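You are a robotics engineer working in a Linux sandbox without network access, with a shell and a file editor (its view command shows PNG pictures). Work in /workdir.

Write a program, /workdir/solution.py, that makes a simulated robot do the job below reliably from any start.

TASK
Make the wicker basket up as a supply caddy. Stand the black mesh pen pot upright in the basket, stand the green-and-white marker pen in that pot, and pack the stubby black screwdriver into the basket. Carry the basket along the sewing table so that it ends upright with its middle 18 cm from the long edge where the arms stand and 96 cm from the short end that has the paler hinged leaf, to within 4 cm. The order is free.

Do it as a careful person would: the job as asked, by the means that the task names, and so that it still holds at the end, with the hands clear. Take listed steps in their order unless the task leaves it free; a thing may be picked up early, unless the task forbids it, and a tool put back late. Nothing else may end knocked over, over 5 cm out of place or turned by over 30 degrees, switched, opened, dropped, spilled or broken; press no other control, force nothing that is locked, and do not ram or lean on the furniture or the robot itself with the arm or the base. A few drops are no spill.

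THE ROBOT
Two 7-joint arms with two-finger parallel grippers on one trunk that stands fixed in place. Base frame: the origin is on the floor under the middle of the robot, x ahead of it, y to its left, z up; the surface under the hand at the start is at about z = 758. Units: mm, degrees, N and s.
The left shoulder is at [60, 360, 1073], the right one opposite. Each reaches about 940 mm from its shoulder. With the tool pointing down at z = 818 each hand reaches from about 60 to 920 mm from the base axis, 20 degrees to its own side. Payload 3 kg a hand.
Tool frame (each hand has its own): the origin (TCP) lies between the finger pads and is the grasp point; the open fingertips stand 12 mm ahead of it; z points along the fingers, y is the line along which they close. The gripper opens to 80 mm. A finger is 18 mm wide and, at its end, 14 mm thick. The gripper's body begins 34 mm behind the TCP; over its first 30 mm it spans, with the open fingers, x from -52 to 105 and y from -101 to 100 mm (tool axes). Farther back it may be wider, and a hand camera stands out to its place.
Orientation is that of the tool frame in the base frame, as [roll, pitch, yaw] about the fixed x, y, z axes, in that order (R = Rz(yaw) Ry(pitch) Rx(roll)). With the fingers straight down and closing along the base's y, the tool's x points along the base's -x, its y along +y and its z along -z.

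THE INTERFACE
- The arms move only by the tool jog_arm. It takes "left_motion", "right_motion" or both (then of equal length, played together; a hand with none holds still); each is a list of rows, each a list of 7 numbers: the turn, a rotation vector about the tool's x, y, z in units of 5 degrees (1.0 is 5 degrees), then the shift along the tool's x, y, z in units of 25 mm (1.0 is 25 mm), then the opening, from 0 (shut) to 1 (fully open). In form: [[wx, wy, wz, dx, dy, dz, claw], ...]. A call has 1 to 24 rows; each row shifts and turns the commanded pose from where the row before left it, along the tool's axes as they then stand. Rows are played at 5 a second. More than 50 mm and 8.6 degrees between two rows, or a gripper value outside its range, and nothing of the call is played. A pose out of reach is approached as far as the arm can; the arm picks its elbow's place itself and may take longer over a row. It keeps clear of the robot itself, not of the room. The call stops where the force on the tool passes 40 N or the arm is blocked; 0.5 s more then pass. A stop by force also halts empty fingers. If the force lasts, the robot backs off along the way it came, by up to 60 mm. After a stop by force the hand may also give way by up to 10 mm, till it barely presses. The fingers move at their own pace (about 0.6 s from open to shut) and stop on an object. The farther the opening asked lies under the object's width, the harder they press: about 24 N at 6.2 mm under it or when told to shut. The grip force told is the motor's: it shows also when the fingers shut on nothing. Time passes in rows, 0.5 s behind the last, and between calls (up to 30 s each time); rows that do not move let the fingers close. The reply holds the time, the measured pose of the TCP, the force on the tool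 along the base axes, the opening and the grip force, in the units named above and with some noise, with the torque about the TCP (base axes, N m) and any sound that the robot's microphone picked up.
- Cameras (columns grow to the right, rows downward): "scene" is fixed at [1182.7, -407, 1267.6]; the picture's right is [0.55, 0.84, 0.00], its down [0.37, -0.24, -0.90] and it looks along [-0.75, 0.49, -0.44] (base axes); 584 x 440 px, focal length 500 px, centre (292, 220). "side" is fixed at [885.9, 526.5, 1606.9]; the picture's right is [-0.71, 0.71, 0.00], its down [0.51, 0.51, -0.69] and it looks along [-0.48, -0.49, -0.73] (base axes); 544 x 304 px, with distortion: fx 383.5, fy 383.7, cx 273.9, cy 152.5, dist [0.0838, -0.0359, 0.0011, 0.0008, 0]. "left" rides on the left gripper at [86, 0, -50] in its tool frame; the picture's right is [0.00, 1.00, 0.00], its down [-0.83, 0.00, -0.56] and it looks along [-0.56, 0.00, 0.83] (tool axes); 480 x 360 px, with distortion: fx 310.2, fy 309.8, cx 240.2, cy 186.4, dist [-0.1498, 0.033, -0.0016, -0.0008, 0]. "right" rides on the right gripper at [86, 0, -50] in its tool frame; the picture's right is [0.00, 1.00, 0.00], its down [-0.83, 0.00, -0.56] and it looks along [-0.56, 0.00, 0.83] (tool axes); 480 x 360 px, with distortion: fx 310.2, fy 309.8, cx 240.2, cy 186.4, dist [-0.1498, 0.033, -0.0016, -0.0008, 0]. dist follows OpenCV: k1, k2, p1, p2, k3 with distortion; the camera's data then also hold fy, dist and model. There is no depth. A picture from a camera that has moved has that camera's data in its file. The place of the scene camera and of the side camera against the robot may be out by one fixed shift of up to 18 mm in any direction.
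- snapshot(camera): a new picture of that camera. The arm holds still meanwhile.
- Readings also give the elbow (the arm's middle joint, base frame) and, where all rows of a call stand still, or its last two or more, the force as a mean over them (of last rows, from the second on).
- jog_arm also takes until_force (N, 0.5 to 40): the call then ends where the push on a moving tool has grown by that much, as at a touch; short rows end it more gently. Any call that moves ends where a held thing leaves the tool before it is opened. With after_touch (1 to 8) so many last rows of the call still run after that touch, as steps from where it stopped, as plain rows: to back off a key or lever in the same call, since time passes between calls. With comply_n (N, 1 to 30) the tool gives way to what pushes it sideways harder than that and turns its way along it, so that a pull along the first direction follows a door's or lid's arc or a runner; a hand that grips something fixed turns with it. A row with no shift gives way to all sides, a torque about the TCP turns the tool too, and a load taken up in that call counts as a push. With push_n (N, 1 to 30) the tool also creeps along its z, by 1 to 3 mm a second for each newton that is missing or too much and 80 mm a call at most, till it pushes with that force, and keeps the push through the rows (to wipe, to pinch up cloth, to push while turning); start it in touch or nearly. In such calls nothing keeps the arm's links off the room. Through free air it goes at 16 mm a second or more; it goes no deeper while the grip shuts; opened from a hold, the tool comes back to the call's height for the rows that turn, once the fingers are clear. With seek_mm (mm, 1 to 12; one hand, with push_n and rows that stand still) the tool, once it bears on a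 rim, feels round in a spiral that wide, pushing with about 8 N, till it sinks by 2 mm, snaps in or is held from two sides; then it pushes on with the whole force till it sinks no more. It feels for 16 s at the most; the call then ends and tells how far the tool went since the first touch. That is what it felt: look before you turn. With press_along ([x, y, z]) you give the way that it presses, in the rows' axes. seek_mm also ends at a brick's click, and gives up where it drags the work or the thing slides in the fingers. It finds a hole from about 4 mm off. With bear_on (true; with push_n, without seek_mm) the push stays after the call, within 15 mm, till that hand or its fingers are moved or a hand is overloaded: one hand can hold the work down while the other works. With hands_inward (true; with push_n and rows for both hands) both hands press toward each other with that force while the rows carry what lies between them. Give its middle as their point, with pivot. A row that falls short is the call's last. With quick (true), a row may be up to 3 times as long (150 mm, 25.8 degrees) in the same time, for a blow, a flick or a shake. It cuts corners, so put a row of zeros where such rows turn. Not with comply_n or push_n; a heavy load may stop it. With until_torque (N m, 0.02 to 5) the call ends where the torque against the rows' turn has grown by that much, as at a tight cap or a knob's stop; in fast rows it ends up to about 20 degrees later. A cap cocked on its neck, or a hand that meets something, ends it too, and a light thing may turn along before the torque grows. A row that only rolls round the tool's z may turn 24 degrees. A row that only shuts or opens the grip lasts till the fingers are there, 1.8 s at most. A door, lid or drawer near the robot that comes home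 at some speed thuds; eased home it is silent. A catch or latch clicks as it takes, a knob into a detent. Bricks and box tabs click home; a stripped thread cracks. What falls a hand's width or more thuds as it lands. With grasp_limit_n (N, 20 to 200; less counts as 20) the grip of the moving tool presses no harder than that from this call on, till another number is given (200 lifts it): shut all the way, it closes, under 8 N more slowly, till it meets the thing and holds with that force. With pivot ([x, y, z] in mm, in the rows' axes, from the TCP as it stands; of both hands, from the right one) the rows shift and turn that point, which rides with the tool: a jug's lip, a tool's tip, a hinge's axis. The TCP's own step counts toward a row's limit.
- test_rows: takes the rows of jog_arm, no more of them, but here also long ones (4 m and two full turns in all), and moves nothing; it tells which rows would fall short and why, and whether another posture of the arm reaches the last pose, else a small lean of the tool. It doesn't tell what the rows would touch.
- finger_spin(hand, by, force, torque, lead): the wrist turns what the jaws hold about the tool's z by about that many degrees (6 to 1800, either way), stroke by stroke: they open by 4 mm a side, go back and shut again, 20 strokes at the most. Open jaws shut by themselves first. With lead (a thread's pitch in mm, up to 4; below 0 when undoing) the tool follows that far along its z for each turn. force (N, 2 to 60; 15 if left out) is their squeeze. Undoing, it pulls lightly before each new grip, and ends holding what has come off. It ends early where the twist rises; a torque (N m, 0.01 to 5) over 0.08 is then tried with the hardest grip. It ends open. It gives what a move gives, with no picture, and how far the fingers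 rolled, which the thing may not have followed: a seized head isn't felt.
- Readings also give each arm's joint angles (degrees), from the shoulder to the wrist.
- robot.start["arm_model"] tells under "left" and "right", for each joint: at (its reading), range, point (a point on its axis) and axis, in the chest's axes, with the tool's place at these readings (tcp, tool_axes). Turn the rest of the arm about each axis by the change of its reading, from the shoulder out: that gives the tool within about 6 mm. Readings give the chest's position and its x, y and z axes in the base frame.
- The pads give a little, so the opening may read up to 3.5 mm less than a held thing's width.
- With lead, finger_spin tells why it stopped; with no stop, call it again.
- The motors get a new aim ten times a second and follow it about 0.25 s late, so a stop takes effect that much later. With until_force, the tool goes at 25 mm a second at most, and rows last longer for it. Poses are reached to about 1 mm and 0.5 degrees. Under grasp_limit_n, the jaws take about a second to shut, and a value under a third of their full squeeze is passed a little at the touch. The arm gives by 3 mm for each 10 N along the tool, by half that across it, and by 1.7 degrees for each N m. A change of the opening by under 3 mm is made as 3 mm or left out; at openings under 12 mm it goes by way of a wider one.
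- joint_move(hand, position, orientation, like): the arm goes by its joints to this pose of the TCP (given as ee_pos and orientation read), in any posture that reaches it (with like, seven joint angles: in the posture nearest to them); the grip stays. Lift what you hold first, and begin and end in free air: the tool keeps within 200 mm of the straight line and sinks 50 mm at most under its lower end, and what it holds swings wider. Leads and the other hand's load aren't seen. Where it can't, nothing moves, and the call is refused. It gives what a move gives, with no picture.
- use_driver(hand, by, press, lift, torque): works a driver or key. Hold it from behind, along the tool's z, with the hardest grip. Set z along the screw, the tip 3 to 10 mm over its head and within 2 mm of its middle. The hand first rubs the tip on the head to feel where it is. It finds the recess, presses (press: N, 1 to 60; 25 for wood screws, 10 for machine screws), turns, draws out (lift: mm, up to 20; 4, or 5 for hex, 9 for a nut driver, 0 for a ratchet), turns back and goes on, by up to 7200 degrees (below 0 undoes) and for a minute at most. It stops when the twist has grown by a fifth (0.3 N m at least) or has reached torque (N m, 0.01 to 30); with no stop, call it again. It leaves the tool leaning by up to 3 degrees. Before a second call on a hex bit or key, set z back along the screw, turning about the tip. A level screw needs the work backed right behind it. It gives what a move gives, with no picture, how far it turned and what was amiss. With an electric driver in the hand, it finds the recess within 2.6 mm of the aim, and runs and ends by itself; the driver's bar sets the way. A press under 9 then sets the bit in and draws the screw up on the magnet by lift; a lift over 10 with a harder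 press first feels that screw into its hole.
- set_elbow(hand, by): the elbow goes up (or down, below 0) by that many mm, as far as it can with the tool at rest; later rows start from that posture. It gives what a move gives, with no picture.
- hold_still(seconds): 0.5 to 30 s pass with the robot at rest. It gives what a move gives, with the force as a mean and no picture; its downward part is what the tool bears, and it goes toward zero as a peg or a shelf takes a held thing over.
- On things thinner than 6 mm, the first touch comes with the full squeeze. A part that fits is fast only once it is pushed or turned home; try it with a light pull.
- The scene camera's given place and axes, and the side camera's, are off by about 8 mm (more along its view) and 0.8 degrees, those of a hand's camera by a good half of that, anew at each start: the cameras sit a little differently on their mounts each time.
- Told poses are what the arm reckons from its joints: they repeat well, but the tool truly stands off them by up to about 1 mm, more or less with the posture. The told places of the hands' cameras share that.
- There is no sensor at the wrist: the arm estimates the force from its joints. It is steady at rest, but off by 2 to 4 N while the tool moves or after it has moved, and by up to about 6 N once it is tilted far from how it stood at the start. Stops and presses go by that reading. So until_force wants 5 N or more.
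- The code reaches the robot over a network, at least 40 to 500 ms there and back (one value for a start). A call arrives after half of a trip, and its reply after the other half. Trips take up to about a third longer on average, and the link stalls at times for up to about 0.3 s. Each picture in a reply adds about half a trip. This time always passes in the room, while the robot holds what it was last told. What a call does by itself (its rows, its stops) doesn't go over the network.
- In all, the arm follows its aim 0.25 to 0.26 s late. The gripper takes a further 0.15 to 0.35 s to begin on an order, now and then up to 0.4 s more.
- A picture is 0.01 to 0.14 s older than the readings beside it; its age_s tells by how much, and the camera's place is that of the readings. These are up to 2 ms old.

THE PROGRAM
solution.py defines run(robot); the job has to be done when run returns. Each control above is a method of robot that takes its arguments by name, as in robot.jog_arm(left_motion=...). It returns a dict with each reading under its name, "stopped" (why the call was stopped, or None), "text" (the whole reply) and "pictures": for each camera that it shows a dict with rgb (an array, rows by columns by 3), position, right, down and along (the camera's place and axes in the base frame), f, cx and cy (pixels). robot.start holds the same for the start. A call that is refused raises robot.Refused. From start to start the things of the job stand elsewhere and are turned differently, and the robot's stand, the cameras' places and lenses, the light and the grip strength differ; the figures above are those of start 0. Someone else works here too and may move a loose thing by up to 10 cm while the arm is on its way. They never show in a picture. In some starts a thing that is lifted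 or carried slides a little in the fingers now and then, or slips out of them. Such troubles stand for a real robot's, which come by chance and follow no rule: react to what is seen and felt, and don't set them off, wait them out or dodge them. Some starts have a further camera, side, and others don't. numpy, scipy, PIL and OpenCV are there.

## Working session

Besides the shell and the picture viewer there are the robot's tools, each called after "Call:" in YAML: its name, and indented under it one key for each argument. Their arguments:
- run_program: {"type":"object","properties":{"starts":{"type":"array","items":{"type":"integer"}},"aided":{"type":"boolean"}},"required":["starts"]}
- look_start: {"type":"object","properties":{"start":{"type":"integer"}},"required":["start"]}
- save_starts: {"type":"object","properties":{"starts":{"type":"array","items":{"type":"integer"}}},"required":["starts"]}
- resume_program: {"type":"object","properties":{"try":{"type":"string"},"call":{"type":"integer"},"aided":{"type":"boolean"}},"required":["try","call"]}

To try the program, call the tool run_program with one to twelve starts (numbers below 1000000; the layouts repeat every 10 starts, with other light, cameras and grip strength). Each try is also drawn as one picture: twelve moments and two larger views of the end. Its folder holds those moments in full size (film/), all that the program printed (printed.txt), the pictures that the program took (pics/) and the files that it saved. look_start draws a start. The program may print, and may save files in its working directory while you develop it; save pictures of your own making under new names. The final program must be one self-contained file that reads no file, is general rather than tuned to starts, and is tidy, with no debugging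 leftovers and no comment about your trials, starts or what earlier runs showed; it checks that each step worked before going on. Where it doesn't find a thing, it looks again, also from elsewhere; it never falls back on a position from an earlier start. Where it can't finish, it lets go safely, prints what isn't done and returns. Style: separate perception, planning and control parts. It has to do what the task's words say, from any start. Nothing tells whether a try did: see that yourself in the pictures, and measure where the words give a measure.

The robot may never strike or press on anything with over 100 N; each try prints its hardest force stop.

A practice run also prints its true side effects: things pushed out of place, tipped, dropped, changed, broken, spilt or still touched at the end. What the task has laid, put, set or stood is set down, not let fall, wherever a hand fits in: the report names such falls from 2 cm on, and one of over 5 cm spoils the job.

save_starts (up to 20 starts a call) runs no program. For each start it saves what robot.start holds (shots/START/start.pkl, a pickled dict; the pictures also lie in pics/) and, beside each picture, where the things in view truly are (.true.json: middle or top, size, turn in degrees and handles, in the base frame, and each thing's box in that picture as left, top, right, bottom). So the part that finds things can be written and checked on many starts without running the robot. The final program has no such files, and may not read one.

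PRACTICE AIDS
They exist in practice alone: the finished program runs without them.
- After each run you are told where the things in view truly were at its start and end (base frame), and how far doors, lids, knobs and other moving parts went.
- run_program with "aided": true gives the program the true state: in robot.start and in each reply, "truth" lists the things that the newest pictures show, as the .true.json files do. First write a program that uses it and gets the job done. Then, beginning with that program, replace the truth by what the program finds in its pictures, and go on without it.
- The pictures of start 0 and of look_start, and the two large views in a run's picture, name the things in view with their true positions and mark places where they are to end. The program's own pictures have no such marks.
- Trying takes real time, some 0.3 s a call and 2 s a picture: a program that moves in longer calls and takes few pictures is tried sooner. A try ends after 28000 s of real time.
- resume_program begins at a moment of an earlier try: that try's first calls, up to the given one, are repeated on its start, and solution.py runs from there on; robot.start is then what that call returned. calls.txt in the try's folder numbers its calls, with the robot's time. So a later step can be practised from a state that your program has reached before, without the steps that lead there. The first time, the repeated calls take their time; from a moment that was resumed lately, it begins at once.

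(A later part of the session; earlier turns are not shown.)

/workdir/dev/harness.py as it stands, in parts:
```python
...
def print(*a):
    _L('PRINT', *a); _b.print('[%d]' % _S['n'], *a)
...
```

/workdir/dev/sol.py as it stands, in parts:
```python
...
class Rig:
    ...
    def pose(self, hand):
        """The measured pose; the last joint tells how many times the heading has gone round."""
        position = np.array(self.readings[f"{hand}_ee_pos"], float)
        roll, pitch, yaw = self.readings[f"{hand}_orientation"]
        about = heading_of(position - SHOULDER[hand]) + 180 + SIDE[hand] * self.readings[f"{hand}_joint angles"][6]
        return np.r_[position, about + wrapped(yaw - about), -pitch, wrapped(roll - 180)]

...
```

Call:
run_program:
  starts: [10,11,12,13,14,15,16,17,18,19]
  aided: true

```text
start 10: the program ran to its end; ended at 288 s after 150 calls; force stops 0; side effects: none; picture: runs/011_start10/film.png
truly, at the start (base frame, mm): pen pot middle [518.0, 365.0, 807.0], turned 29.0 degrees; basket top [660.0, 100.0, 766.0], turned -90.0 degrees; marker pen middle [718.0, -133.0, 767.0], turned 12.0 degrees; stubby screwdriver middle [683.0, -239.0, 774.0], turned -87.0 degrees; finished-work basket middle [660.0, 100.0, 808.0], turned -90.0 degrees; table front top [660.0, -60.0, 758.0], turned -90.0 degrees
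truly, at the end (base frame, mm): pen pot middle [641.0, -109.0, 815.0], turned 28.0 degrees; basket top [657.0, -157.0, 766.0], turned -91.0 degrees; marker pen middle [626.0, -118.0, 836.0], turned 25.0 degrees; stubby screwdriver middle [676.0, -187.0, 782.0], turned 3.0 degrees; finished-work basket middle [657.0, -157.0, 808.0], turned -91.0 degrees; table front top [660.0, -60.0, 758.0], turned -90.0 degrees
truly, parts that move: foot pressure screw turns from -180 (shut) to 180 (open) degrees: 0 at the start, 0 to 0 on the way, 0 at the end; winder spindle turns from 0 (shut) to 360 (open) degrees: 0 at the start, 0 to 0 on the way, 0 at the end; stitch length lever turns from 30 (shut) to -28 (open) degrees: 22 at the start, 22 to 22 on the way, 22 at the end; needle bar slides from -3 (shut) to 29 (open) mm: 7.7 at the start, 7.7 to 7.7 on the way, 7.7 at the end; hand crank turns from 0 (shut) to 360 (open) degrees: -0 at the start, -0 to -0 on the way, -0 at the end; hand wheel turns from 0 (shut) to 360 (open) degrees: -0 at the start, -0 to -0 on the way, -0 at the end; bobbin winder lever turns from 0 (shut) to 50 (open) degrees: 0 at the start, 0 to 0 on the way, 0 at the end; presser foot slides from 0 (shut) to 10 (open) mm: 1 at the start, 1 to 1 on the way, 1 at the end
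[150] Done: the caddy is made up and stands at its place.

start 11: the program ran to its end; ended at 275 s after 126 calls; force stops 0; side effects: none; picture: runs/011_start11/film.png
truly, at the start (base frame, mm): pen pot middle [546.0, 476.0, 807.0], turned 116.0 degrees; basket top [639.0, 8.0, 766.0], turned -81.0 degrees; marker pen middle [589.0, -487.0, 767.0], turned -105.0 degrees; stubby screwdriver middle [834.0, -305.0, 774.0], turned -66.0 degrees; finished-work basket middle [639.0, 8.0, 808.0], turned -81.0 degrees; table front top [660.0, -160.0, 758.0], turned -90.0 degrees
truly, at the end (base frame, mm): pen pot middle [659.0, -214.0, 815.0], turned 104.0 degrees; basket top [656.0, -263.0, 766.0], turned -90.0 degrees; marker pen middle [659.0, -211.0, 837.0], turned 62.0 degrees; stubby screwdriver middle [671.0, -290.0, 782.0], turned -2.0 degrees; finished-work basket middle [656.0, -263.0, 808.0], turned -90.0 degrees
truly, parts that move: winder spindle turns from 0 (shut) to 360 (open) degrees: 0 at the start, 0 to 0 on the way, 0 at the end; foot pressure screw turns from -180 (shut) to 180 (open) degrees: 0 at the start, 0 to 0 on the way, 0 at the end; stitch length lever turns from 30 (shut) to -28 (open) degrees: 22 at the start, 22 to 22 on the way, 22 at the end; hand crank turns from 0 (shut) to 360 (open) degrees: -0 at the start, -0 to -0 on the way, -0 at the end; hand wheel turns from 0 (shut) to 360 (open) degrees: -0 at the start, -0 to -0 on the way, -0 at the end; bobbin winder lever turns from 0 (shut) to 50 (open) degrees: 0 at the start, 0 to 0 on the way, 0 at the end; middle table drawer slides from 0 (shut) to 240 (open) mm: 0 at the start, 0 to 0 on the way, 0 at the end; needle bar slides from -3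 (shut) to 29 (open) mm: 7.7 at the start, 7.7 to 7.7 on the way, 7.7 at the end
[126] Done: the caddy is made up and stands at its place.

start 12: the program ran to its end; ended at 251 s after 117 calls; force stops 0; side effects: none; picture: runs/011_start12/film.png
truly, at the start (base frame, mm): pen pot middle [536.0, 446.0, 807.0], turned 126.0 degrees; basket top [644.0, 21.0, 766.0], turned 3.0 degrees; marker pen middle [535.0, -372.0, 767.0], turned -114.0 degrees; stubby screwdriver middle [606.0, -485.0, 774.0], turned -159.0 degrees; finished-work basket middle [644.0, 21.0, 808.0], turned 3.0 degrees; table front top [610.0, -110.0, 758.0], turned -90.0 degrees
truly, at the end (base frame, mm): pen pot middle [667.0, -219.0, 815.0], turned 89.0 degrees; basket top [609.0, -214.0, 766.0], turned -1.0 degrees; marker pen middle [671.0, -216.0, 837.0], turned -11.0 degrees; stubby screwdriver middle [586.0, -236.0, 782.0], turned -89.0 degrees; finished-work basket middle [609.0, -214.0, 808.0], turned -1.0 degrees; table front top [610.0, -110.0, 758.0], turned -90.0 degrees
truly, parts that move: winder spindle turns from 0 (shut) to 360 (open) degrees: 0 at the start, 0 to 0 on the way, 0 at the end; foot pressure screw turns from -180 (shut) to 180 (open) degrees: 0 at the start, 0 to 0 on the way, 0 at the end; stitch length lever turns from 30 (shut) to -28 (open) degrees: 22 at the start, 22 to 22 on the way, 22 at the end; middle table drawer slides from 0 (shut) to 240 (open) mm: 0 at the start, 0 to 0 on the way, 0 at the end; right table drawer slides from 0 (shut) to 240 (open) mm: 0 at the start, 0 to 0 on the way, 0 at the end; needle bar slides from -3 (shut) to 29 (open) mm: 7.7 at the start, 7.7 to 7.7 on the way, 7.7 at the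 end; hand wheel turns from 0 (shut) to 360 (open) degrees: -0 at the start, -0 to -0 on the way, -0 at the end; presser foot slides from 0 (shut) to 10 (open) mm: 1 at the start, 1 to 1 on the way, 1 at the end
[117] Done: the caddy is made up and stands at its place.

start 13: the program ran to its end; ended at 231 s after 115 calls; force stops 0; side effects: none; picture: runs/011_start13/film.png
truly, at the start (base frame, mm): pen pot middle [668.0, 373.0, 807.0], turned 105.0 degrees; basket top [660.0, 116.0, 766.0], turned -91.0 degrees; marker pen middle [839.0, -207.0, 767.0], turned -159.0 degrees; stubby screwdriver middle [550.0, -163.0, 774.0], turned -25.0 degrees; finished-work basket middle [660.0, 116.0, 808.0], turned -91.0 degrees; table front top [660.0, -110.0, 758.0], turned -90.0 degrees
truly, at the end (base frame, mm): pen pot middle [653.0, -154.0, 815.0], turned 135.0 degrees; basket top [651.0, -214.0, 766.0], turned -90.0 degrees; marker pen middle [656.0, -153.0, 837.0], turned 77.0 degrees; stubby screwdriver middle [668.0, -239.0, 782.0], turned -1.0 degrees; finished-work basket middle [651.0, -214.0, 808.0], turned -90.0 degrees; table front top [660.0, -110.0, 758.0], turned -90.0 degrees
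truly, parts that move: foot pressure screw turns from -180 (shut) to 180 (open) degrees: 0 at the start, 0 to 0 on the way, 0 at the end; needle bar slides from -3 (shut) to 29 (open) mm: 7.7 at the start, 7.7 to 7.7 on the way, 7.7 at the end; thread tension dial turns from -120 (shut) to 120 (open) degrees: 0 at the start, 0 to 0 on the way, 0 at the end; middle table drawer slides from 0 (shut) to 240 (open) mm: 0 at the start, 0 to 0 on the way, 0 at the end; stitch length lever turns from 30 (shut) to -28 (open) degrees: 22 at the start, 22 to 22 on the way, 22 at the end; presser foot slides from 0 (shut) to 10 (open) mm: 1 at the start, 1 to 1 on the way, 1 at the end; winder spindle turns from 0 (shut) to 360 (open) degrees: 0 at the start, 0 to 0 on the way, 0 at the end; slide plate slides from 0 (shut) to 52 (open) mm: 0 at the start, 0 to 0 on the way, 0 at the end
[115] Done: the caddy is made up and stands at its place.

start 14: the program ran to its end; ended at 392 s after 198 calls; force stops 0; side effects: none; picture: runs/011_start14/film.png
truly, at the start (base frame, mm): pen pot middle [693.0, 449.0, 807.0], turned -60.0 degrees; basket top [660.0, 50.0, 766.0], turned -90.0 degrees; marker pen middle [658.0, -384.0, 767.0], turned -142.0 degrees; stubby screwdriver middle [766.0, -176.0, 774.0], turned 19.0 degrees; finished-work basket middle [660.0, 50.0, 808.0], turned -90.0 degrees; table front top [660.0, -110.0, 758.0], turned -90.0 degrees; mobile phone middle [835.0, -365.0, 762.0], turned -86.0 degrees
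truly, at the end (base frame, mm): pen pot middle [654.0, -164.0, 815.0], turned -57.0 degrees; basket top [652.0, -213.0, 766.0], turned -90.0 degrees; marker pen middle [662.0, -182.0, 836.0], turned -60.0 degrees; stubby screwdriver middle [667.0, -246.0, 782.0], turned 1.0 degrees; finished-work basket middle [652.0, -213.0, 808.0], turned -90.0 degrees; table front top [660.0, -110.0, 758.0], turned -90.0 degrees
truly, parts that move: foot pressure screw turns from -180 (shut) to 180 (open) degrees: 0 at the start, 0 to 0 on the way, 0 at the end; thread tension dial turns from -120 (shut) to 120 (open) degrees: 0 at the start, 0 to 0 on the way, 0 at the end; winder spindle turns from 0 (shut) to 360 (open) degrees: 0 at the start, 0 to 0 on the way, 0 at the end; hand wheel turns from 0 (shut) to 360 (open) degrees: -0 at the start, -0 to -0 on the way, -0 at the end; stitch length lever turns from 30 (shut) to -28 (open) degrees: 22 at the start, 22 to 22 on the way, 22 at the end; needle bar slides from -3 (shut) to 29 (open) mm: 7.7 at the start, 7.7 to 7.7 on the way, 7.7 at the end; presser foot slides from 0 (shut) to 10 (open) mm: 1 at the start, 1 to 1 on the way, 1 at the end; hand crank turns from 0 (shut) to 360 (open) degrees: -0 at the start, -0 to -0 on the way, -0 at the end
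[129] Setback: things do not keep still.
[198] Done: the caddy is made up and stands at its place.

start 15: the program ran to its end; ended at 383 s after 191 calls; force stops 0; side effects: none; picture: runs/011_start15/film.png
truly, at the start (base frame, mm): pen pot middle [579.0, 404.0, 807.0], turned 75.0 degrees; basket top [647.0, 167.0, 766.0], turned 88.0 degrees; marker pen middle [596.0, -359.0, 767.0], turned -7.0 degrees; stubby screwdriver middle [829.0, -216.0, 774.0], turned 103.0 degrees; finished-work basket middle [647.0, 167.0, 808.0], turned 88.0 degrees; table front top [660.0, -110.0, 758.0], turned -90.0 degrees
truly, at the end (base frame, mm): pen pot middle [656.0, -201.0, 815.0], turned 76.0 degrees; basket top [655.0, -206.0, 766.0], turned 90.0 degrees; marker pen middle [668.0, -216.0, 837.0], turned 157.0 degrees; stubby screwdriver middle [624.0, -284.0, 775.0], turned 161.0 degrees; finished-work basket middle [655.0, -206.0, 808.0], turned 90.0 degrees; table front top [660.0, -110.0, 758.0], turned -90.0 degrees
truly, parts that move: foot pressure screw turns from -180 (shut) to 180 (open) degrees: 0 at the start, 0 to 0 on the way, 0 at the end; needle bar slides from -3 (shut) to 29 (open) mm: 7.7 at the start, 7.7 to 7.7 on the way, 7.7 at the end; stitch length lever turns from 30 (shut) to -28 (open) degrees: 22 at the start, 22 to 22 on the way, 22 at the end; hand crank turns from 0 (shut) to 360 (open) degrees: -0 at the start, -0 to -0 on the way, -0 at the end; hand wheel turns from 0 (shut) to 360 (open) degrees: -0 at the start, -0 to -0 on the way, -0 at the end; winder spindle turns from 0 (shut) to 360 (open) degrees: 0 at the start, 0 to 0 on the way, 0 at the end; bobbin winder lever turns from 0 (shut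) to 50 (open) degrees: 0 at the start, 0 to 0 on the way, 0 at the end; thread take-up lever slides from -35 (shut) to 12 (open) mm: -0 at the start, -0 to -0 on the way, -0 at the end
[25] Setback: the screwdriver has left the right hand.
[86] Setback: a move was stopped: stopped in row 3 (right hand): the force on the tool changed by as much as was asked; the commanded pose now lies on the row's line, as far along as the tool got.
[89] Setback: the marker has left the right hand.
[149] Setback: the basket has left the right hand.
[191] Done: the caddy is made up and stands at its place.

start 16: the program ran to its end; ended at 228 s after 105 calls; force stops 0; side effects: pen pot tipped; marker on the floor; pen pot was dropped, not set down; picture: runs/011_start16/film.png
truly, at the start (base frame, mm): pen pot middle [540.0, 419.0, 807.0], turned -180.0 degrees; basket top [610.0, 100.0, 766.0], turned -90.0 degrees; marker pen middle [509.0, -167.0, 767.0], turned 36.0 degrees; stubby screwdriver middle [627.0, -431.0, 774.0], turned 105.0 degrees; finished-work basket middle [610.0, 100.0, 808.0], turned -90.0 degrees; table front top [610.0, -60.0, 758.0], turned -90.0 degrees
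truly, at the end (base frame, mm): pen pot middle [586.0, 542.0, 798.0], turned 158.0 degrees; basket top [614.0, -142.0, 766.0], turned -91.0 degrees; marker pen middle [357.0, -182.0, 8.0], turned 7.0 degrees; stubby screwdriver middle [636.0, -164.0, 780.0], turned 7.0 degrees; finished-work basket middle [614.0, -142.0, 808.0], turned -91.0 degrees; table front top [610.0, -60.0, 758.0], turned -90.0 degrees
truly, parts that move: foot pressure screw turns from -180 (shut) to 180 (open) degrees: 0 at the start, 0 to 0 on the way, 0 at the end; winder spindle turns from 0 (shut) to 360 (open) degrees: 0 at the start, 0 to 0 on the way, 0 at the end; needle bar slides from -3 (shut) to 29 (open) mm: 7.7 at the start, 7.7 to 7.7 on the way, 7.7 at the end; stitch length lever turns from 30 (shut) to -28 (open) degrees: 22 at the start, 22 to 22 on the way, 22 at the end; middle table drawer slides from 0 (shut) to 240 (open) mm: 0 at the start, 0 to 0 on the way, 0 at the end; right table drawer slides from 0 (shut) to 240 (open) mm: 0 at the start, 0 to 0 on the way, 0 at the end; hand wheel turns from 0 (shut) to 360 (open) degrees: -0 at the start, -0 to -0 on the way, -0 at the end; bobbin winder lever turns from 0 (shut) to 50 (open) degrees: 0 at the start, 0 to 0 on the way, 0 at the end
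[19] Setback: the screwdriver has met something on its way down.
[24] Setback: the screwdriver has met something on its way down.
[29] Setback: the screwdriver has met something on its way down.
[30] Setback: the screwdriver has left the right hand.
[72] Setback: the pen pot has left the left hand.
[76] Setback: no hand fits at the pen pot.
[76] Setback: no hand fits at the pen pot.
[76] Setback: no hand fits at the pen pot.
[76] Setback: no hand fits at the pen pot.
[76] Setback: no hand fits at the pen pot.
[76] Setback: no hand fits at the pen pot.
[105] Not done: stand the pen pot in the basket.
[105] Not done: stand the marker in the pot.

start 17: the program ran to its end; ended at 212 s after 115 calls; force stops 0; side effects: none; picture: runs/011_start17/film.png
truly, at the start (base frame, mm): pen pot middle [539.0, 602.0, 807.0], turned -72.0 degrees; basket top [590.0, 130.0, 766.0], turned -98.0 degrees; marker pen middle [625.0, -351.0, 767.0], turned 145.0 degrees; stubby screwdriver middle [620.0, -179.0, 774.0], turned -112.0 degrees; finished-work basket middle [590.0, 130.0, 808.0], turned -98.0 degrees; table front top [610.0, -60.0, 758.0], turned -90.0 degrees; winder spindle middle [988.0, -58.0, 950.0], turned to 0.0 degrees (shut 0.0, open 360.0); hand crank middle [1000.0, -198.0, 956.0], turned to -0.0 degrees (shut 0.0, open 360.0); navy thread spool middle [1000.0, -18.0, 968.0], turned -90.0 degrees
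truly, at the end (base frame, mm): pen pot middle [600.0, -100.0, 815.0], turned -37.0 degrees; basket top [600.0, -159.0, 766.0], turned -90.0 degrees; marker pen middle [603.0, -100.0, 837.0], turned 117.0 degrees; stubby screwdriver middle [622.0, -186.0, 782.0], turned -4.0 degrees; finished-work basket middle [600.0, -159.0, 808.0], turned -90.0 degrees
truly, parts that move: winder spindle turns from 0 (shut) to 360 (open) degrees: 0 at the start, 0 to 0 on the way, 0 at the end; hand crank turns from 0 (shut) to 360 (open) degrees: -0 at the start, -0 to -0 on the way, -0 at the end; foot pressure screw turns from -180 (shut) to 180 (open) degrees: 0 at the start, 0 to 0 on the way, 0 at the end; thread take-up lever slides from -35 (shut) to 12 (open) mm: -0 at the start, -0 to -0 on the way, -0 at the end; needle bar slides from -3 (shut) to 29 (open) mm: 7.7 at the start, 7.7 to 7.7 on the way, 7.7 at the end; stitch length lever turns from 30 (shut) to -28 (open) degrees: 22 at the start, 22 to 22 on the way, 22 at the end; hand wheel turns from 0 (shut) to 360 (open) degrees: -0 at the start, -0 to -0 on the way, -0 at the end; bobbin winder lever turns from 0 (shut) to 50 (open) degrees: 0 at the start, 0 to 0 on the way, 0 at the end
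[115] Done: the caddy is made up and stands at its place.

start 18: the program ran to its end; ended at 273 s after 151 calls; force stops 0; side effects: none; picture: runs/011_start18/film.png
truly, at the start (base frame, mm): pen pot middle [701.0, 333.0, 807.0], turned -91.0 degrees; basket top [660.0, 0.0, 766.0], turned -90.0 degrees; marker pen middle [592.0, -372.0, 767.0], turned 94.0 degrees; stubby screwdriver middle [765.0, -286.0, 774.0], turned 140.0 degrees; finished-work basket middle [660.0, 0.0, 808.0], turned -90.0 degrees; table front top [660.0, -160.0, 758.0], turned -90.0 degrees
truly, at the end (base frame, mm): pen pot middle [649.0, -204.0, 815.0], turned -65.0 degrees; basket top [651.0, -260.0, 766.0], turned -90.0 degrees; marker pen middle [644.0, -190.0, 835.0], turned 125.0 degrees; stubby screwdriver middle [629.0, -285.0, 782.0], turned -180.0 degrees; finished-work basket middle [651.0, -260.0, 808.0], turned -90.0 degrees; table front top [660.0, -160.0, 758.0], turned -90.0 degrees
truly, parts that move: winder spindle turns from 0 (shut) to 360 (open) degrees: 0 at the start, 0 to 0 on the way, 0 at the end; stitch length lever turns from 30 (shut) to -28 (open) degrees: 22 at the start, 22 to 22 on the way, 22 at the end; bobbin winder lever turns from 0 (shut) to 50 (open) degrees: 0 at the start, 0 to 0 on the way, 0 at the end; hand wheel turns from 0 (shut) to 360 (open) degrees: -0 at the start, -0 to -0 on the way, -0 at the end; foot pressure screw turns from -180 (shut) to 180 (open) degrees: 0 at the start, 0 to 0 on the way, 0 at the end; thread take-up lever slides from -35 (shut) to 12 (open) mm: -0 at the start, -0 to -0 on the way, -0 at the end; hand crank turns from 0 (shut) to 360 (open) degrees: -0 at the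 start, -0 to -0 on the way, -0 at the end; needle bar slides from -3 (shut) to 29 (open) mm: 7.7 at the start, 7.7 to 7.7 on the way, 7.7 at the end
[41] Setback: the pen pot is not where it was.
[50] Setback: the pen pot is not where it was.
[59] Setback: the pen pot is not where it was.
[68] Setback: the pen pot is not where it was.
[151] Done: the caddy is made up and stands at its place.

start 19: the program ran to its end; ended at 293 s after 160 calls; force stops 0; side effects: none; picture: runs/011_start19/film.png
truly, at the start (base frame, mm): pen pot middle [542.0, 422.0, 807.0], turned 113.0 degrees; basket top [623.0, 16.0, 766.0], turned 101.0 degrees; marker pen middle [572.0, -299.0, 767.0], turned -108.0 degrees; stubby screwdriver middle [663.0, -576.0, 774.0], turned -152.0 degrees; finished-work basket middle [623.0, 16.0, 808.0], turned 101.0 degrees; table front top [660.0, -160.0, 758.0], turned -90.0 degrees
truly, at the end (base frame, mm): pen pot middle [654.0, -204.0, 815.0], turned 67.0 degrees; basket top [653.0, -260.0, 766.0], turned 90.0 degrees; marker pen middle [658.0, -191.0, 837.0], turned -39.0 degrees; stubby screwdriver middle [635.0, -288.0, 782.0], turned -178.0 degrees; finished-work basket middle [653.0, -260.0, 808.0], turned 90.0 degrees
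truly, parts that move: winder spindle turns from 0 (shut) to 360 (open) degrees: 0 at the start, 0 to 0 on the way, 0 at the end; stitch length lever turns from 30 (shut) to -28 (open) degrees: 22 at the start, 22 to 22 on the way, 22 at the end; thread take-up lever slides from -35 (shut) to 12 (open) mm: -0 at the start, -0 to -0 on the way, -0 at the end; needle bar slides from -3 (shut) to 29 (open) mm: 7.7 at the start, 7.7 to 7.7 on the way, 7.7 at the end; foot pressure screw turns from -180 (shut) to 180 (open) degrees: 0 at the start, 0 to 0 on the way, 0 at the end; presser foot slides from 0 (shut) to 10 (open) mm: 1 at the start, 1 to 1 on the way, 1 at the end; left table drawer slides from 0 (shut) to 240 (open) mm: 0 at the start, 0 to 0 on the way, 0 at the end; thread tension dial turns from -120 (shut) to 120 (open) degrees: 0 at the start, 0 to 0 on the way, 0 at the end
[70] Setback: the marker is not where it was.
[84] Setback: the marker has left the right hand.
[99] Setback: the marker has left the right hand.
[160] Done: the caddy is made up and stands at its place.
```

```bash
cd /workdir; cat > dev/lg.sh <<'E'
#!/bin/bash
# lg.sh RUN FROM TO [abbr regex for truth]: full log between calls
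awk -v a=$2 -v b=$3 '$1+0>=a && $1+0<=b' /workdir/runs/$1/log.txt | grep -v find_camera_shift | sed "s/; the commanded pose.*//; s/the force on the tool changed by as much as was asked/touch/; s/stopped in //; s/find_thing //; s/np.float64//g; s/array//g; s/'//g; s/  */ /g" | python3 -c "
import sys,re
k='${4:-xxx}'; last=None
for l in sys.stdin:
    if ' true [' in l:
        m=' '.join(re.findall(r'\((?:%s), [^)]*\)'%k,l))
        if m and m!=last: print('      ',m)
        last=m
    else: print(l.rstrip()[:${W:-200}])
"
E
chmod +x dev/lg.sh; dev/lg.sh 011_start16 6 36 'scr|mar'
```

```text
 6 23.5 v5 basket score 0.86 at [608.8 101.2 758. ] hd 90 el 0 ERR [-1.2 1.2] -0 (tilt 0) 0.1s
 6 23.5 >> pick_up screwdriver
 6 23.5 >> watch left
 8 30.1 jog left 19 [561.9, 360.0, 1094.1] [179.6, 10.3, 100.1] F [0.7, 0.8, 0.3] o 79.9 q7 -87.2
       (mar, [ 509. -167. 767.], 36.0, 0) (scr, [ 634. -456. 774.], 105.0, 0)
 10 34.0 jog right 13 [631.7, -451.2, 899.8] [-179.6, -19.7, 105.3] F [-0.1, -1.6, -1.2] o 79.9 q7 43.7
 11 35.5 jog right 1 [631.7, -451.1, 899.9] [-179.6, -19.6, 105.4] F [0.1, -1.4, -0.7] o 64.0 q7 43.7
 12 35.5 v6 screwdriver score 0.99 at [ 632.3 -454. 774. ] hd 105 el 0 ERR [-1.7 2. 0. ] 0 (tilt 0) 0.2s
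 13 40.8 jog right 16 uf [632.1, -450.6, 824.9] [-179.9, -20.3, 105.0] F [-1.0, -0.8, -0.6] o 64.0 q7 39.3
 14 40.8 v7 screwdriver score 0.99 at [ 634.3 -454. 774. ] hd 105 el 0 ERR [0.3 2. 0. ] 0 (tilt 0) 0.2s
 15 45.2 jog right 11 uf [633.7, -451.0, 774.5] [179.9, -19.9, 105.1] F [-0.9, 0.0, 0.1] o 64.0 q7 36.9
 16 47.2 jog right 1 [633.7, -450.9, 774.7] [179.9, -19.8, 105.1] F [-1.4, -0.6, -0.6] o 35.1 q7 36.9
       (mar, [ 509. -167. 767.], 36.0, 0) (scr, [ 635. -455. 774.], 107.0, 1)
 17 49.3 jog right 6 uf [633.3, -450.9, 799.7] [-180.0, -20.3, 105.0] F [-0.8, 0.5, -1.5] o 31.3 q7 38.1
       (mar, [ 509. -167. 767.], 36.0, 0) (scr, [ 636. -459. 779.], 110.0, 3)
 17 49.3 >> set_down [ 633.5 -451.1 774.9 105. 20. 0. ]
 18 50.3 jog right 1 uf [633.5, -451.4, 797.0] [179.8, -19.8, 105.1] F [-0.4, -0.8, -2.1] o 31.3 q7 38.0
       (mar, [ 509. -167. 767.], 36.0, 0) (scr, [ 637. -460. 777.], 110.0, 3)
 19 52.0 jog right 14 uf [633.9, -451.9, 794.1] [179.8, -19.8, 105.1] F [1.1, 0.4, -0.2] o 31.3 q7 37.8 STOP row 4 (right hand): touch
       (mar, [ 509. -167. 767.], 36.0, 0) (scr, [ 637. -460. 774.], 110.0, 3)
 19 52.0 PRINT Setback: the screwdriver has met something on its way down.
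 20 56.3 jog right 17 [633.1, -451.6, 993.1] [179.8, -19.8, 105.1] F [0.6, -0.8, -1.4] o 31.3 q7 48.8
       (mar, [ 509. -167. 767.], 36.0, 0) (scr, [ 636. -460. 973.], 110.0, 3)
 20 56.3 >> put_down right
 22 60.4 jog right 13 [606.7, -446.9, 834.3] [179.8, -20.0, 179.8] F [0.6, 0.6, -1.3] o 31.3 q7 -9.3
       (mar, [ 509. -167. 767.], 36.0, 0) (scr, [ 615. -447. 814.], -175.0, 3)
 22 60.4 >> set_down [ 607.2 -447.8 774.7 180. 19.8 0. ]
 23 62.9 jog right 8 uf [608.1, -447.8, 796.9] [180.0, -19.8, 180.0] F [1.4, 0.3, -2.2] o 31.3 q7 -9.5
       (mar, [ 509. -167. 767.], 36.0, 0) (scr, [ 617. -448. 777.], -175.0, 3)
 24 64.5 jog right 14 uf [608.4, -447.8, 794.2] [180.0, -19.9, 180.0] F [1.1, 0.2, -0.8] o 31.3 q7 -9.5 STOP row 4 (right hand): touch
       (mar, [ 509. -167. 767.], 36.0, 0) (scr, [ 617. -448. 774.], -175.0, 4)
 24 64.5 PRINT Setback: the screwdriver has met something on its way down.
 25 68.8 jog right 17 [606.3, -447.3, 993.2] [180.0, -19.8, 180.0] F [0.3, 1.5, -3.1] o 31.1 q7 -8.8
       (mar, [ 509. -167. 767.], 36.0, 0) (scr, [ 615. -447. 973.], -175.0, 4)
 25 68.8 >> put_down right
 27 72.1 jog right 9 [608.0, -448.2, 833.5] [180.0, -19.8, 180.0] F [1.4, -0.3, -0.8] o 31.1 q7 -9.2
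       (mar, [ 509. -167. 767.], 36.0, 0) (scr, [ 616. -448. 813.], -175.0, 4)
 27 72.1 >> set_down [ 607.2 -447.8 774.7 180. 19.8 0. ]
 28 74.6 jog right 8 uf [607.7, -448.3, 796.8] [180.0, -19.8, 180.0] F [0.0, 0.1, -2.2] o 31.1 q7 -9.3
       (mar, [ 509. -167. 767.], 36.0, 0) (scr, [ 616. -448. 776.], -175.0, 4)
 29 76.2 jog right 14 uf [607.8, -448.2, 794.2] [180.0, -19.8, 180.0] F [1.1, -1.1, -0.5] o 31.1 q7 -9.3 STOP row 4 (right hand): touch
       (mar, [ 509. -167. 767.], 36.0, 0) (scr, [ 616. -448. 774.], -175.0, 4)
 29 76.2 PRINT Setback: the screwdriver has met something on its way down.
 30 77.9 jog right 17 [607.3, -447.6, 848.6] [-180.0, -19.7, -180.0] F [0.9, -1.1, 0.0] o 0.0 q7 -9.0 STOP row 5 (right hand): the held thing left the tool
       (mar, [ 509. -167. 767.], 36.0, 0) (scr, [ 608. -473. 775.], -180.0, 78)
 30 77.9 PRINT Setback: the screwdriver has left the right hand.
 31 79.4 jog right 1 [607.4, -447.5, 848.6] [180.0, -19.8, -180.0] F [1.2, 0.1, -1.6] o 43.7 q7 -9.0
 32 81.0 jog right 4 [607.0, -448.1, 892.8] [-179.9, -19.8, -180.0] F [0.7, 0.0, -1.2] o 43.7 q7 -8.9
 32 81.0 >> review
 32 81.0 >> locate screwdriver
 32 81.0 >> look_at [ 610.4 -447.8 758. ]
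 34 84.0 jog right 5 [655.0, -447.6, 975.8] [180.0, -25.9, -179.9] F [0.2, -3.4, -1.0] o 79.7 q7 -8.7
 35 84.0 v8 screwdriver score 0.74 at [ 608.9 -471.3 774. ] hd 172 el 0 ERR [ 0.9 1.7 -1. ] -8 (tilt 78) 0.2s
 35 84.0 >> pick_up screwdriver
 35 84.0 >> watch left
```

View /workdir/runs/011_start16/film.png

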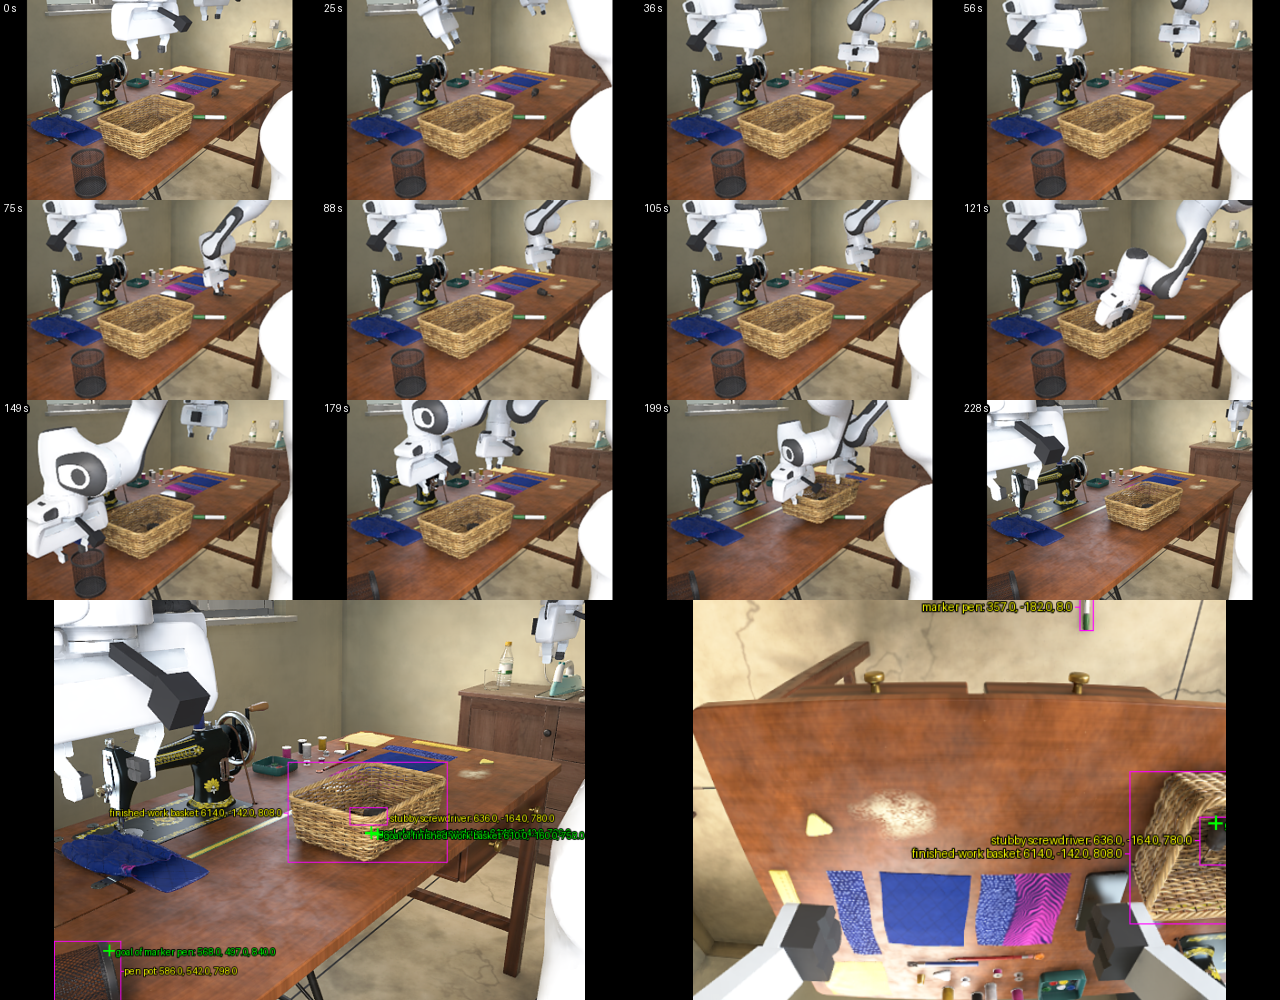

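```bash
cd /workdir; dev/lg.sh 011_start16 64 77 'pen' | grep -v "^ *76.*\(review\|make_room\|PRINT\)"; python3 dev/t_views.py p black 011_start16:17,18,19,20
```

```text
 64 143.6 jog left 14 [538.5, 460.2, 948.0] [-179.9, -0.2, -179.9] F [1.8, 1.0, 0.7] o 79.9 q7 -11.8
       (pen, [540. 419. 807.], -180.0, 0)
 65 145.1 jog left 1 [538.6, 460.0, 948.0] [-179.9, -0.2, -180.0] F [2.0, 1.3, 0.3] o 40.0 q7 -11.9
 66 145.1 v15 pen pot score 0.82 at [537. 420.3 807. ] hd 0 el 90 ERR [-3. 1.3 0. ] 0 (tilt 0) 0.1s
 67 149.3 jog left 13 uf [536.9, 458.3, 888.0] [179.8, 0.2, 180.0] F [0.9, 1.5, 1.0] o 40.0 q7 -12.7
 68 149.3 v16 pen pot score 0.57 at [537. 420.3 807. ] hd 0 el 90 ERR [-3. 1.3 0. ] 0 (tilt 0) 0.1s
 69 153.2 jog left 11 uf [537.1, 458.6, 838.2] [-179.9, -0.2, -180.0] F [0.3, 3.7, 2.5] o 40.0 q7 -14.6
 70 154.7 jog left 1 [537.0, 458.5, 838.3] [-179.8, -0.2, -180.0] F [0.1, 3.7, 2.6] o 5.1 q7 -14.7
       (pen, [538. 421. 807.], 177.0, 0)
 71 156.8 jog left 5 uf [537.4, 459.0, 862.5] [179.7, 0.1, 180.0] F [-0.4, 2.4, -0.8] o 5.1 q7 -13.3
       (pen, [538. 422. 831.], 177.0, 1)
 72 158.4 jog left 4 [536.3, 459.4, 947.9] [179.8, 0.0, 180.0] F [-1.0, 1.8, -2.1] o 11.3 q7 -11.4
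       (pen, [537. 433. 905.], 177.0, 18)
 72 158.4 PRINT Setback: the pen pot has left the left hand.
 73 159.9 jog left 1 [536.3, 458.5, 948.1] [-179.8, 0.3, 180.0] F [-1.0, 1.0, -0.6] o 44.0 q7 -12.0
       (pen, [587. 545. 799.], 158.0, 89)
 73 159.9 SOUND heard thud
 73 159.9 >> review
 73 159.9 >> locate pen pot
 73 159.9 >> look_at [536.6 421.8 758. ]
 75 163.1 jog left 6 [580.7, 421.6, 1005.2] [179.9, -26.1, -179.9] F [0.8, 1.7, 0.7] o 79.9 q7 -5.8
       (pen, [586. 542. 798.], 158.0, 90)
 76 163.1 v17 pen pot score 0.50 at [585.3 542.9 798. ] hd 69 el 0 ERR [-0.7 0.9 0. ] 0 (tilt 90) 0.7s
 76 163.1 >> look_at [ 649.7 -217.9 758. ]
_start16 17 look_at 0.50 [-18. -45.  49.] along 49.0 hd 69
_start16 18 look_at 0.00 [-586. -542.   49.] along 49.0 hd 0
_start16 19 carry 0.00 [-586. -542.   49.] along 49.0 hd 0
_start16 20 carry 0.00 [-586. -542.   49.] along 49.0 hd 0
```

View /workdir/dev/m.png

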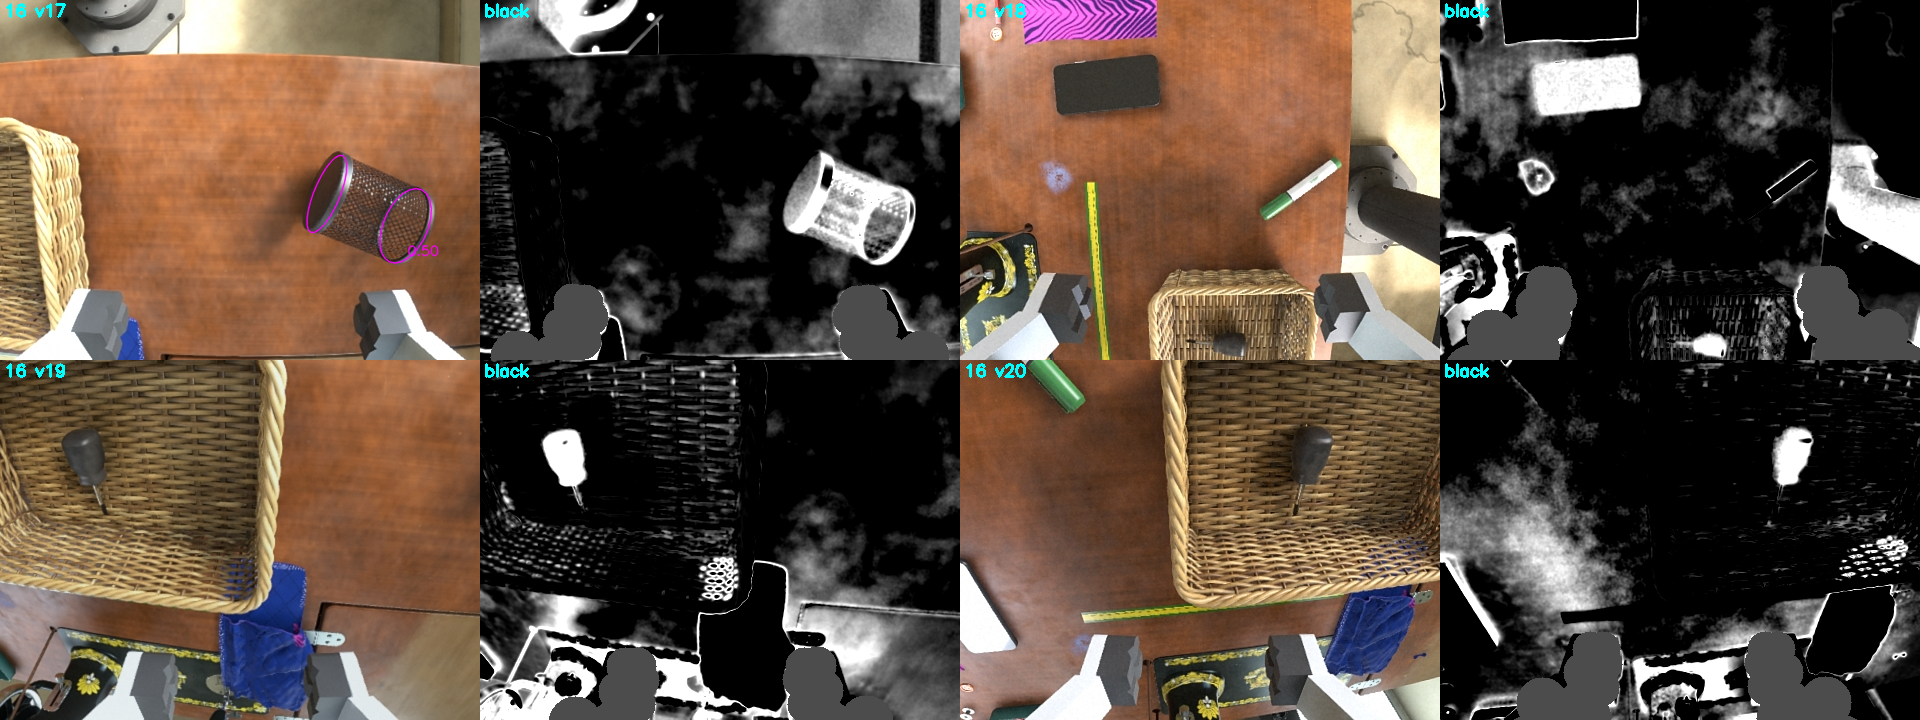

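```bash
cd /workdir; dev/lg.sh 011_start15 19 30 'scr' | grep -v ">> \(watch\|look\|locate\|review\)"; echo; dev/lg.sh 011_start15 76 95 'mar|pen'| grep -v ">> \(watch\|look\|locate\|review\)"; echo;  dev/lg.sh 011_start15 145 160 'bas'| grep -v ">> \(watch\|look\|locate\|review\)"
```

```text
 19 49.2 v8 basket score 0.88 at [644.4 160.1 758. ] hd 88 el 0 ERR [-2.6 -6.9] 0 (tilt 0) 0.2s
 21 55.5 jog right 20 [644.3, 141.4, 908.5] [180.0, -19.8, -2.1] F [0.2, -0.8, 0.6] o 35.3 q7 -111.4
       (scr, [650. 141. 907.], 174.0, 0)
 22 55.5 v9 basket score 0.89 at [644.4 161.8 758. ] hd 88 el 0 ERR [-2.6 -5.2] 0 (tilt 0) 0.1s
 23 58.5 jog right 6 uf [643.8, 141.9, 884.1] [180.0, -19.9, -2.1] F [-1.5, -0.2, 1.6] o 27.5 q7 -110.1
       (scr, [652. 127. 785.], 179.0, 33)
 23 58.5 SOUND heard thud
 24 58.5 v10 basket score 0.88 at [644.9 163.3 758. ] hd 88 el 0 ERR [-2.1 -3.7] 0 (tilt 0) 0.2s
 24 58.5 >> set_down [643.8 141.9 783.2 357.9 19.8 0. ]
 25 60.0 jog right 16 uf [643.8, 142.1, 882.6] [179.9, -19.8, -2.1] F [-1.0, -0.1, 2.0] o 0.0 q7 -110.1 STOP row 1 (right hand): the held thing left the tool
       (scr, [637. 81. 782.], 160.0, 166)
 25 60.0 PRINT Setback: the screwdriver has left the right hand.
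 26 61.4 jog right 1 [643.8, 142.1, 882.7] [179.9, -19.8, -2.1] F [-0.9, -0.1, 2.2] o 43.7 q7 -110.1
 27 62.4 jog right 1 [644.1, 141.9, 893.1] [180.0, -19.8, -2.1] F [0.1, -0.1, -0.8] o 43.7 q7 -110.6
 29 65.9 jog right 8 [606.1, 168.3, 1095.2] [-179.9, -26.0, 0.1] F [-1.1, -2.0, 1.6] o 79.7 q7 -114.6
 30 65.9 v11 basket score 0.88 at [645.6 165.1 758. ] hd 88 el 0 ERR [-1.4 -1.9] -0 (tilt 0) 0.1s
 30 65.9 v11 screwdriver score 0.88 at [635.5 78.7 782. ] hd 159 el 0 ERR [-1.5 -2.3 0. ] -1 (tilt 166) 0.2s
 30 65.9 >> pick_up pen pot

 76 154.4 find_held_marker v23 slope 25 (39) o [30.1 0. 30.3] ([34.2 0. 27.6]) marker score 0.95 at [657.2 187.1 939.4] hd 60 el 67 ERR [ 0.2 -0.9 5.4] 5 (tilt 80) 0.8s
 77 157.0 jog right 2 [659.4, 189.9, 1007.3] [179.8, 42.7, -119.9] F [0.8, -2.1, -0.1] o 19.4 q7 -21.3
       (pen, [645. 167. 815.], 75.0, 0) (mar, [659. 190. 960.], 55.0, 80)
 78 157.0 v24 basket score 0.87 at [644.4 161.6 758. ] hd 88 el 0 ERR [-2.6 -5.4] -0 (tilt 0) 0.1s
 78 157.0 v24 pen pot score 0.63 at [645.1 168.6 815. ] hd 0 el 90 ERR [0.1 1.6 0. ] 0 (tilt 0) 0.2s
 79 157.0 find_held_marker v25 slope 23 (25) o [28.1 0. 32.1] ([30.1 0. 30.3]) marker score 0.95 at [659.9 190.9 964.6] hd 60 el 66 ERR [0.9 0.9 5.6] 5 (tilt 80) 1.2s
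 81 162.3 jog right 4 [655.5, 185.0, 1002.7] [-179.7, 55.0, -120.0] F [1.4, -1.1, 1.1] o 19.4 q7 -26.8
       (pen, [645. 167. 815.], 75.0, 0) (mar, [660. 194. 956.], -106.0, 92)
 82 162.3 v26 basket score 0.86 at [644.9 162.3 758. ] hd 88 el 0 ERR [-2.1 -4.7] -0 (tilt 0) 0.1s
 82 162.3 v26 pen pot score 0.63 at [645.1 168.6 815. ] hd 0 el 90 ERR [0.1 1.6 0. ] 0 (tilt 0) 0.1s
 83 164.8 jog right 5 uf [654.2, 182.0, 978.7] [-179.6, 55.0, -119.9] F [1.8, -1.6, 3.4] o 19.4 q7 -27.5
       (pen, [645. 167. 815.], 75.0, 0) (mar, [659. 191. 932.], -107.0, 92)
 84 164.8 find_held_marker v27 slope 27 (23) o [31.3 0. 28.8] ([28.1 0. 32.1]) marker score 0.95 at [657.2 186.8 936.6] hd 61 el 82 ERR [-1.8 -4.2 4.6] -12 (tilt 92) 1.1s
 85 164.8 v28 basket score 0.84 at [645.1 162.1 758. ] hd 88 el 0 ERR [-1.9 -4.9] -0 (tilt 0) 0.1s
 85 164.8 v28 pen pot score 0.65 at [645.6 168.6 815. ] hd 0 el 90 ERR [0.6 1.6 0. ] 0 (tilt 0) 0.2s
 85 164.8 >> set_down [643.3 162.6 880.5 240. -54.9 0. ]
 86 168.8 jog right 16 uf [654.1, 180.5, 977.3] [-180.0, 55.4, -119.9] F [1.2, -2.7, 1.0] o 19.6 q7 -27.9 STOP row 3 (right hand): touch
       (pen, [647. 171. 815.], 75.0, 0) (mar, [663. 196. 932.], -120.0, 102)
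 86 168.8 PRINT Setback: a move was stopped: row 3 (right hand): touch
 87 170.0 jog right 2 [653.5, 181.2, 993.4] [179.5, 55.0, -120.4] F [2.0, -2.5, 0.8] o 19.4 q7 -27.2
       (pen, [647. 171. 815.], 75.0, 0) (mar, [662. 196. 948.], -118.0, 101)
 87 170.0 >> put_down right
 89 176.2 jog right 24 [661.5, -149.9, 870.3] [-180.0, -27.0, -179.8] F [0.1, -0.4, 0.3] o 0.0 q7 14.9 STOP row 24 (right hand): the held thing left the tool
       (pen, [647. 171. 815.], 75.0, 0) (mar, [ 625. -152. 767.], -1.0, 1)
 89 176.2 PRINT Setback: the marker has left the right hand.
 90 177.6 jog right 1 [661.5, -150.0, 870.2] [-180.0, -27.0, -179.8] F [0.2, -0.1, 0.1] o 43.7 q7 14.9
       (pen, [647. 171. 815.], 75.0, 0) (mar, [ 625. -152. 767.], -1.0, 0)
 91 178.9 jog right 2 [661.5, -150.1, 892.9] [-180.0, -26.9, -179.8] F [0.8, -0.9, -2.3] o 43.7 q7 15.1
 93 183.1 jog left 11 [657.5, 129.5, 1094.9] [-180.0, -26.0, 104.9] F [2.1, -0.3, -0.3] o 79.9 q7 -44.2
 94 183.1 v29 basket score 0.88 at [646.4 167.3 758. ] hd 88 el 0 ERR [-0.6 0.3] 0 (tilt 0) 0.1s
 94 183.1 v29 pen pot score 0.80 at [647.4 170.8 815. ] hd 0 el 90 ERR [ 0.4 -0.2 0. ] 0 (tilt 0) 0.1s
 94 183.1 v29 marker score 1.00 at [ 624.6 -151. 767. ] hd 1 el 0 ERR [-0.4 1. 0. ] 2 (tilt 0) 0.0s
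 94 183.1 >> pick_up marker

145 281.9 rim_in_place True 0.1s
146 286.3 jog left 12 uf [652.0, 320.0, 840.6] [-172.2, 0.1, 177.7] F [0.9, 0.1, -1.8] o 43.9 q7 -9.7
146 286.3 jog right 12 uf [639.4, 10.8, 840.2] [171.9, 0.1, 178.1] F [1.3, -0.2, 1.8] o 43.9 q7 30.5
       (bas, [647. 167. 808.], 88.0, 0)
147 288.2 jog left 1 [652.3, 319.0, 840.8] [-171.7, 0.0, 178.0] F [-0.8, -3.3, -0.9] o 7.9 q7 -9.8
147 288.2 jog right 1 [638.8, 12.8, 839.8] [171.6, 0.2, 178.2] F [0.2, 1.1, 0.8] o 7.9 q7 30.4
       (bas, [647. 166. 808.], 88.0, 0)
148 290.4 jog left 7 [652.2, 319.0, 877.4] [-171.7, 0.0, 178.0] F [1.1, -2.5, -4.2] o 7.9 q7 -8.9
148 290.4 jog right 7 [638.9, 12.6, 876.7] [171.6, 0.2, 178.1] F [-0.1, 2.8, -4.1] o 7.9 q7 30.7
       (bas, [647. 166. 845.], 88.0, 0)
149 293.6 jog left 24 [652.3, 273.4, 878.1] [-172.2, 0.0, 177.9] F [0.7, 1.3, -4.9] o 9.5 q7 -3.6 STOP row 11 (right hand): the held thing left the tool
149 293.6 jog right 24 [641.3, -36.0, 878.5] [171.9, 0.1, 178.1] F [1.7, -0.8, 0.1] o 0.0 q7 26.4 STOP row 11 (right hand): the held thing left the tool
       (bas, [646. 125. 826.], 88.0, 7)
149 293.6 PRINT Setback: the basket has left the right hand.
150 298.0 jog left 19 uf [652.9, 273.7, 842.0] [-171.5, -0.1, 177.9] F [-0.8, 0.1, -2.0] o 7.7 q7 -5.3 STOP row 17 (left hand): touch
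       (bas, [647. 120. 808.], 88.0, 0)
151 299.4 jog left 1 [652.9, 273.6, 842.1] [-172.2, 0.2, 177.9] F [-0.6, -2.7, -1.0] o 39.8 q7 -4.5
152 302.0 jog left 9 uf [652.2, 273.5, 887.4] [-172.2, 0.2, 177.9] F [-0.1, -1.0, -2.3] o 39.8 q7 -3.5
153 303.4 jog left 3 [653.0, 273.2, 986.7] [-172.2, 0.2, 177.9] F [-0.3, -0.3, -1.0] o 39.8 q7 -1.2
154 305.0 jog right 1 [641.3, -35.9, 878.4] [171.9, 0.1, 178.1] F [1.2, -2.0, 0.7] o 43.9 q7 26.4
155 306.3 jog right 2 [641.4, -35.6, 893.1] [171.9, 0.1, 178.1] F [1.3, -1.6, -1.6] o 43.9 q7 26.5
157 310.1 jog left 10 [674.2, 149.8, 1095.1] [179.5, -26.1, -134.7] F [-0.5, 0.0, -1.2] o 79.7 q7 55.4
158 310.1 v47 basket score 0.89 at [646.9 122.4 758. ] hd 88 el 0 ERR [-0.1 2.4] 0 (tilt 0) 0.1s
158 310.1 v47 pen pot score 0.79 at [647.4 126.4 815. ] hd 0 el 90 ERR [0.4 1.4 0. ] 0 (tilt 0) 0.1s
158 310.1 v47 screwdriver score 0.33 at [636.5 36.5 782. ] hd 160 el 0 ERR [0.5 2.5 0. ] 1 (tilt 166) 0.1s
158 310.1 >> rest right
159 316.0 jog right 20 [399.0, -560.7, 1100.3] [179.9, 0.0, 179.8] F [1.6, -1.3, -1.1] o 43.9 q7 -22.7
```

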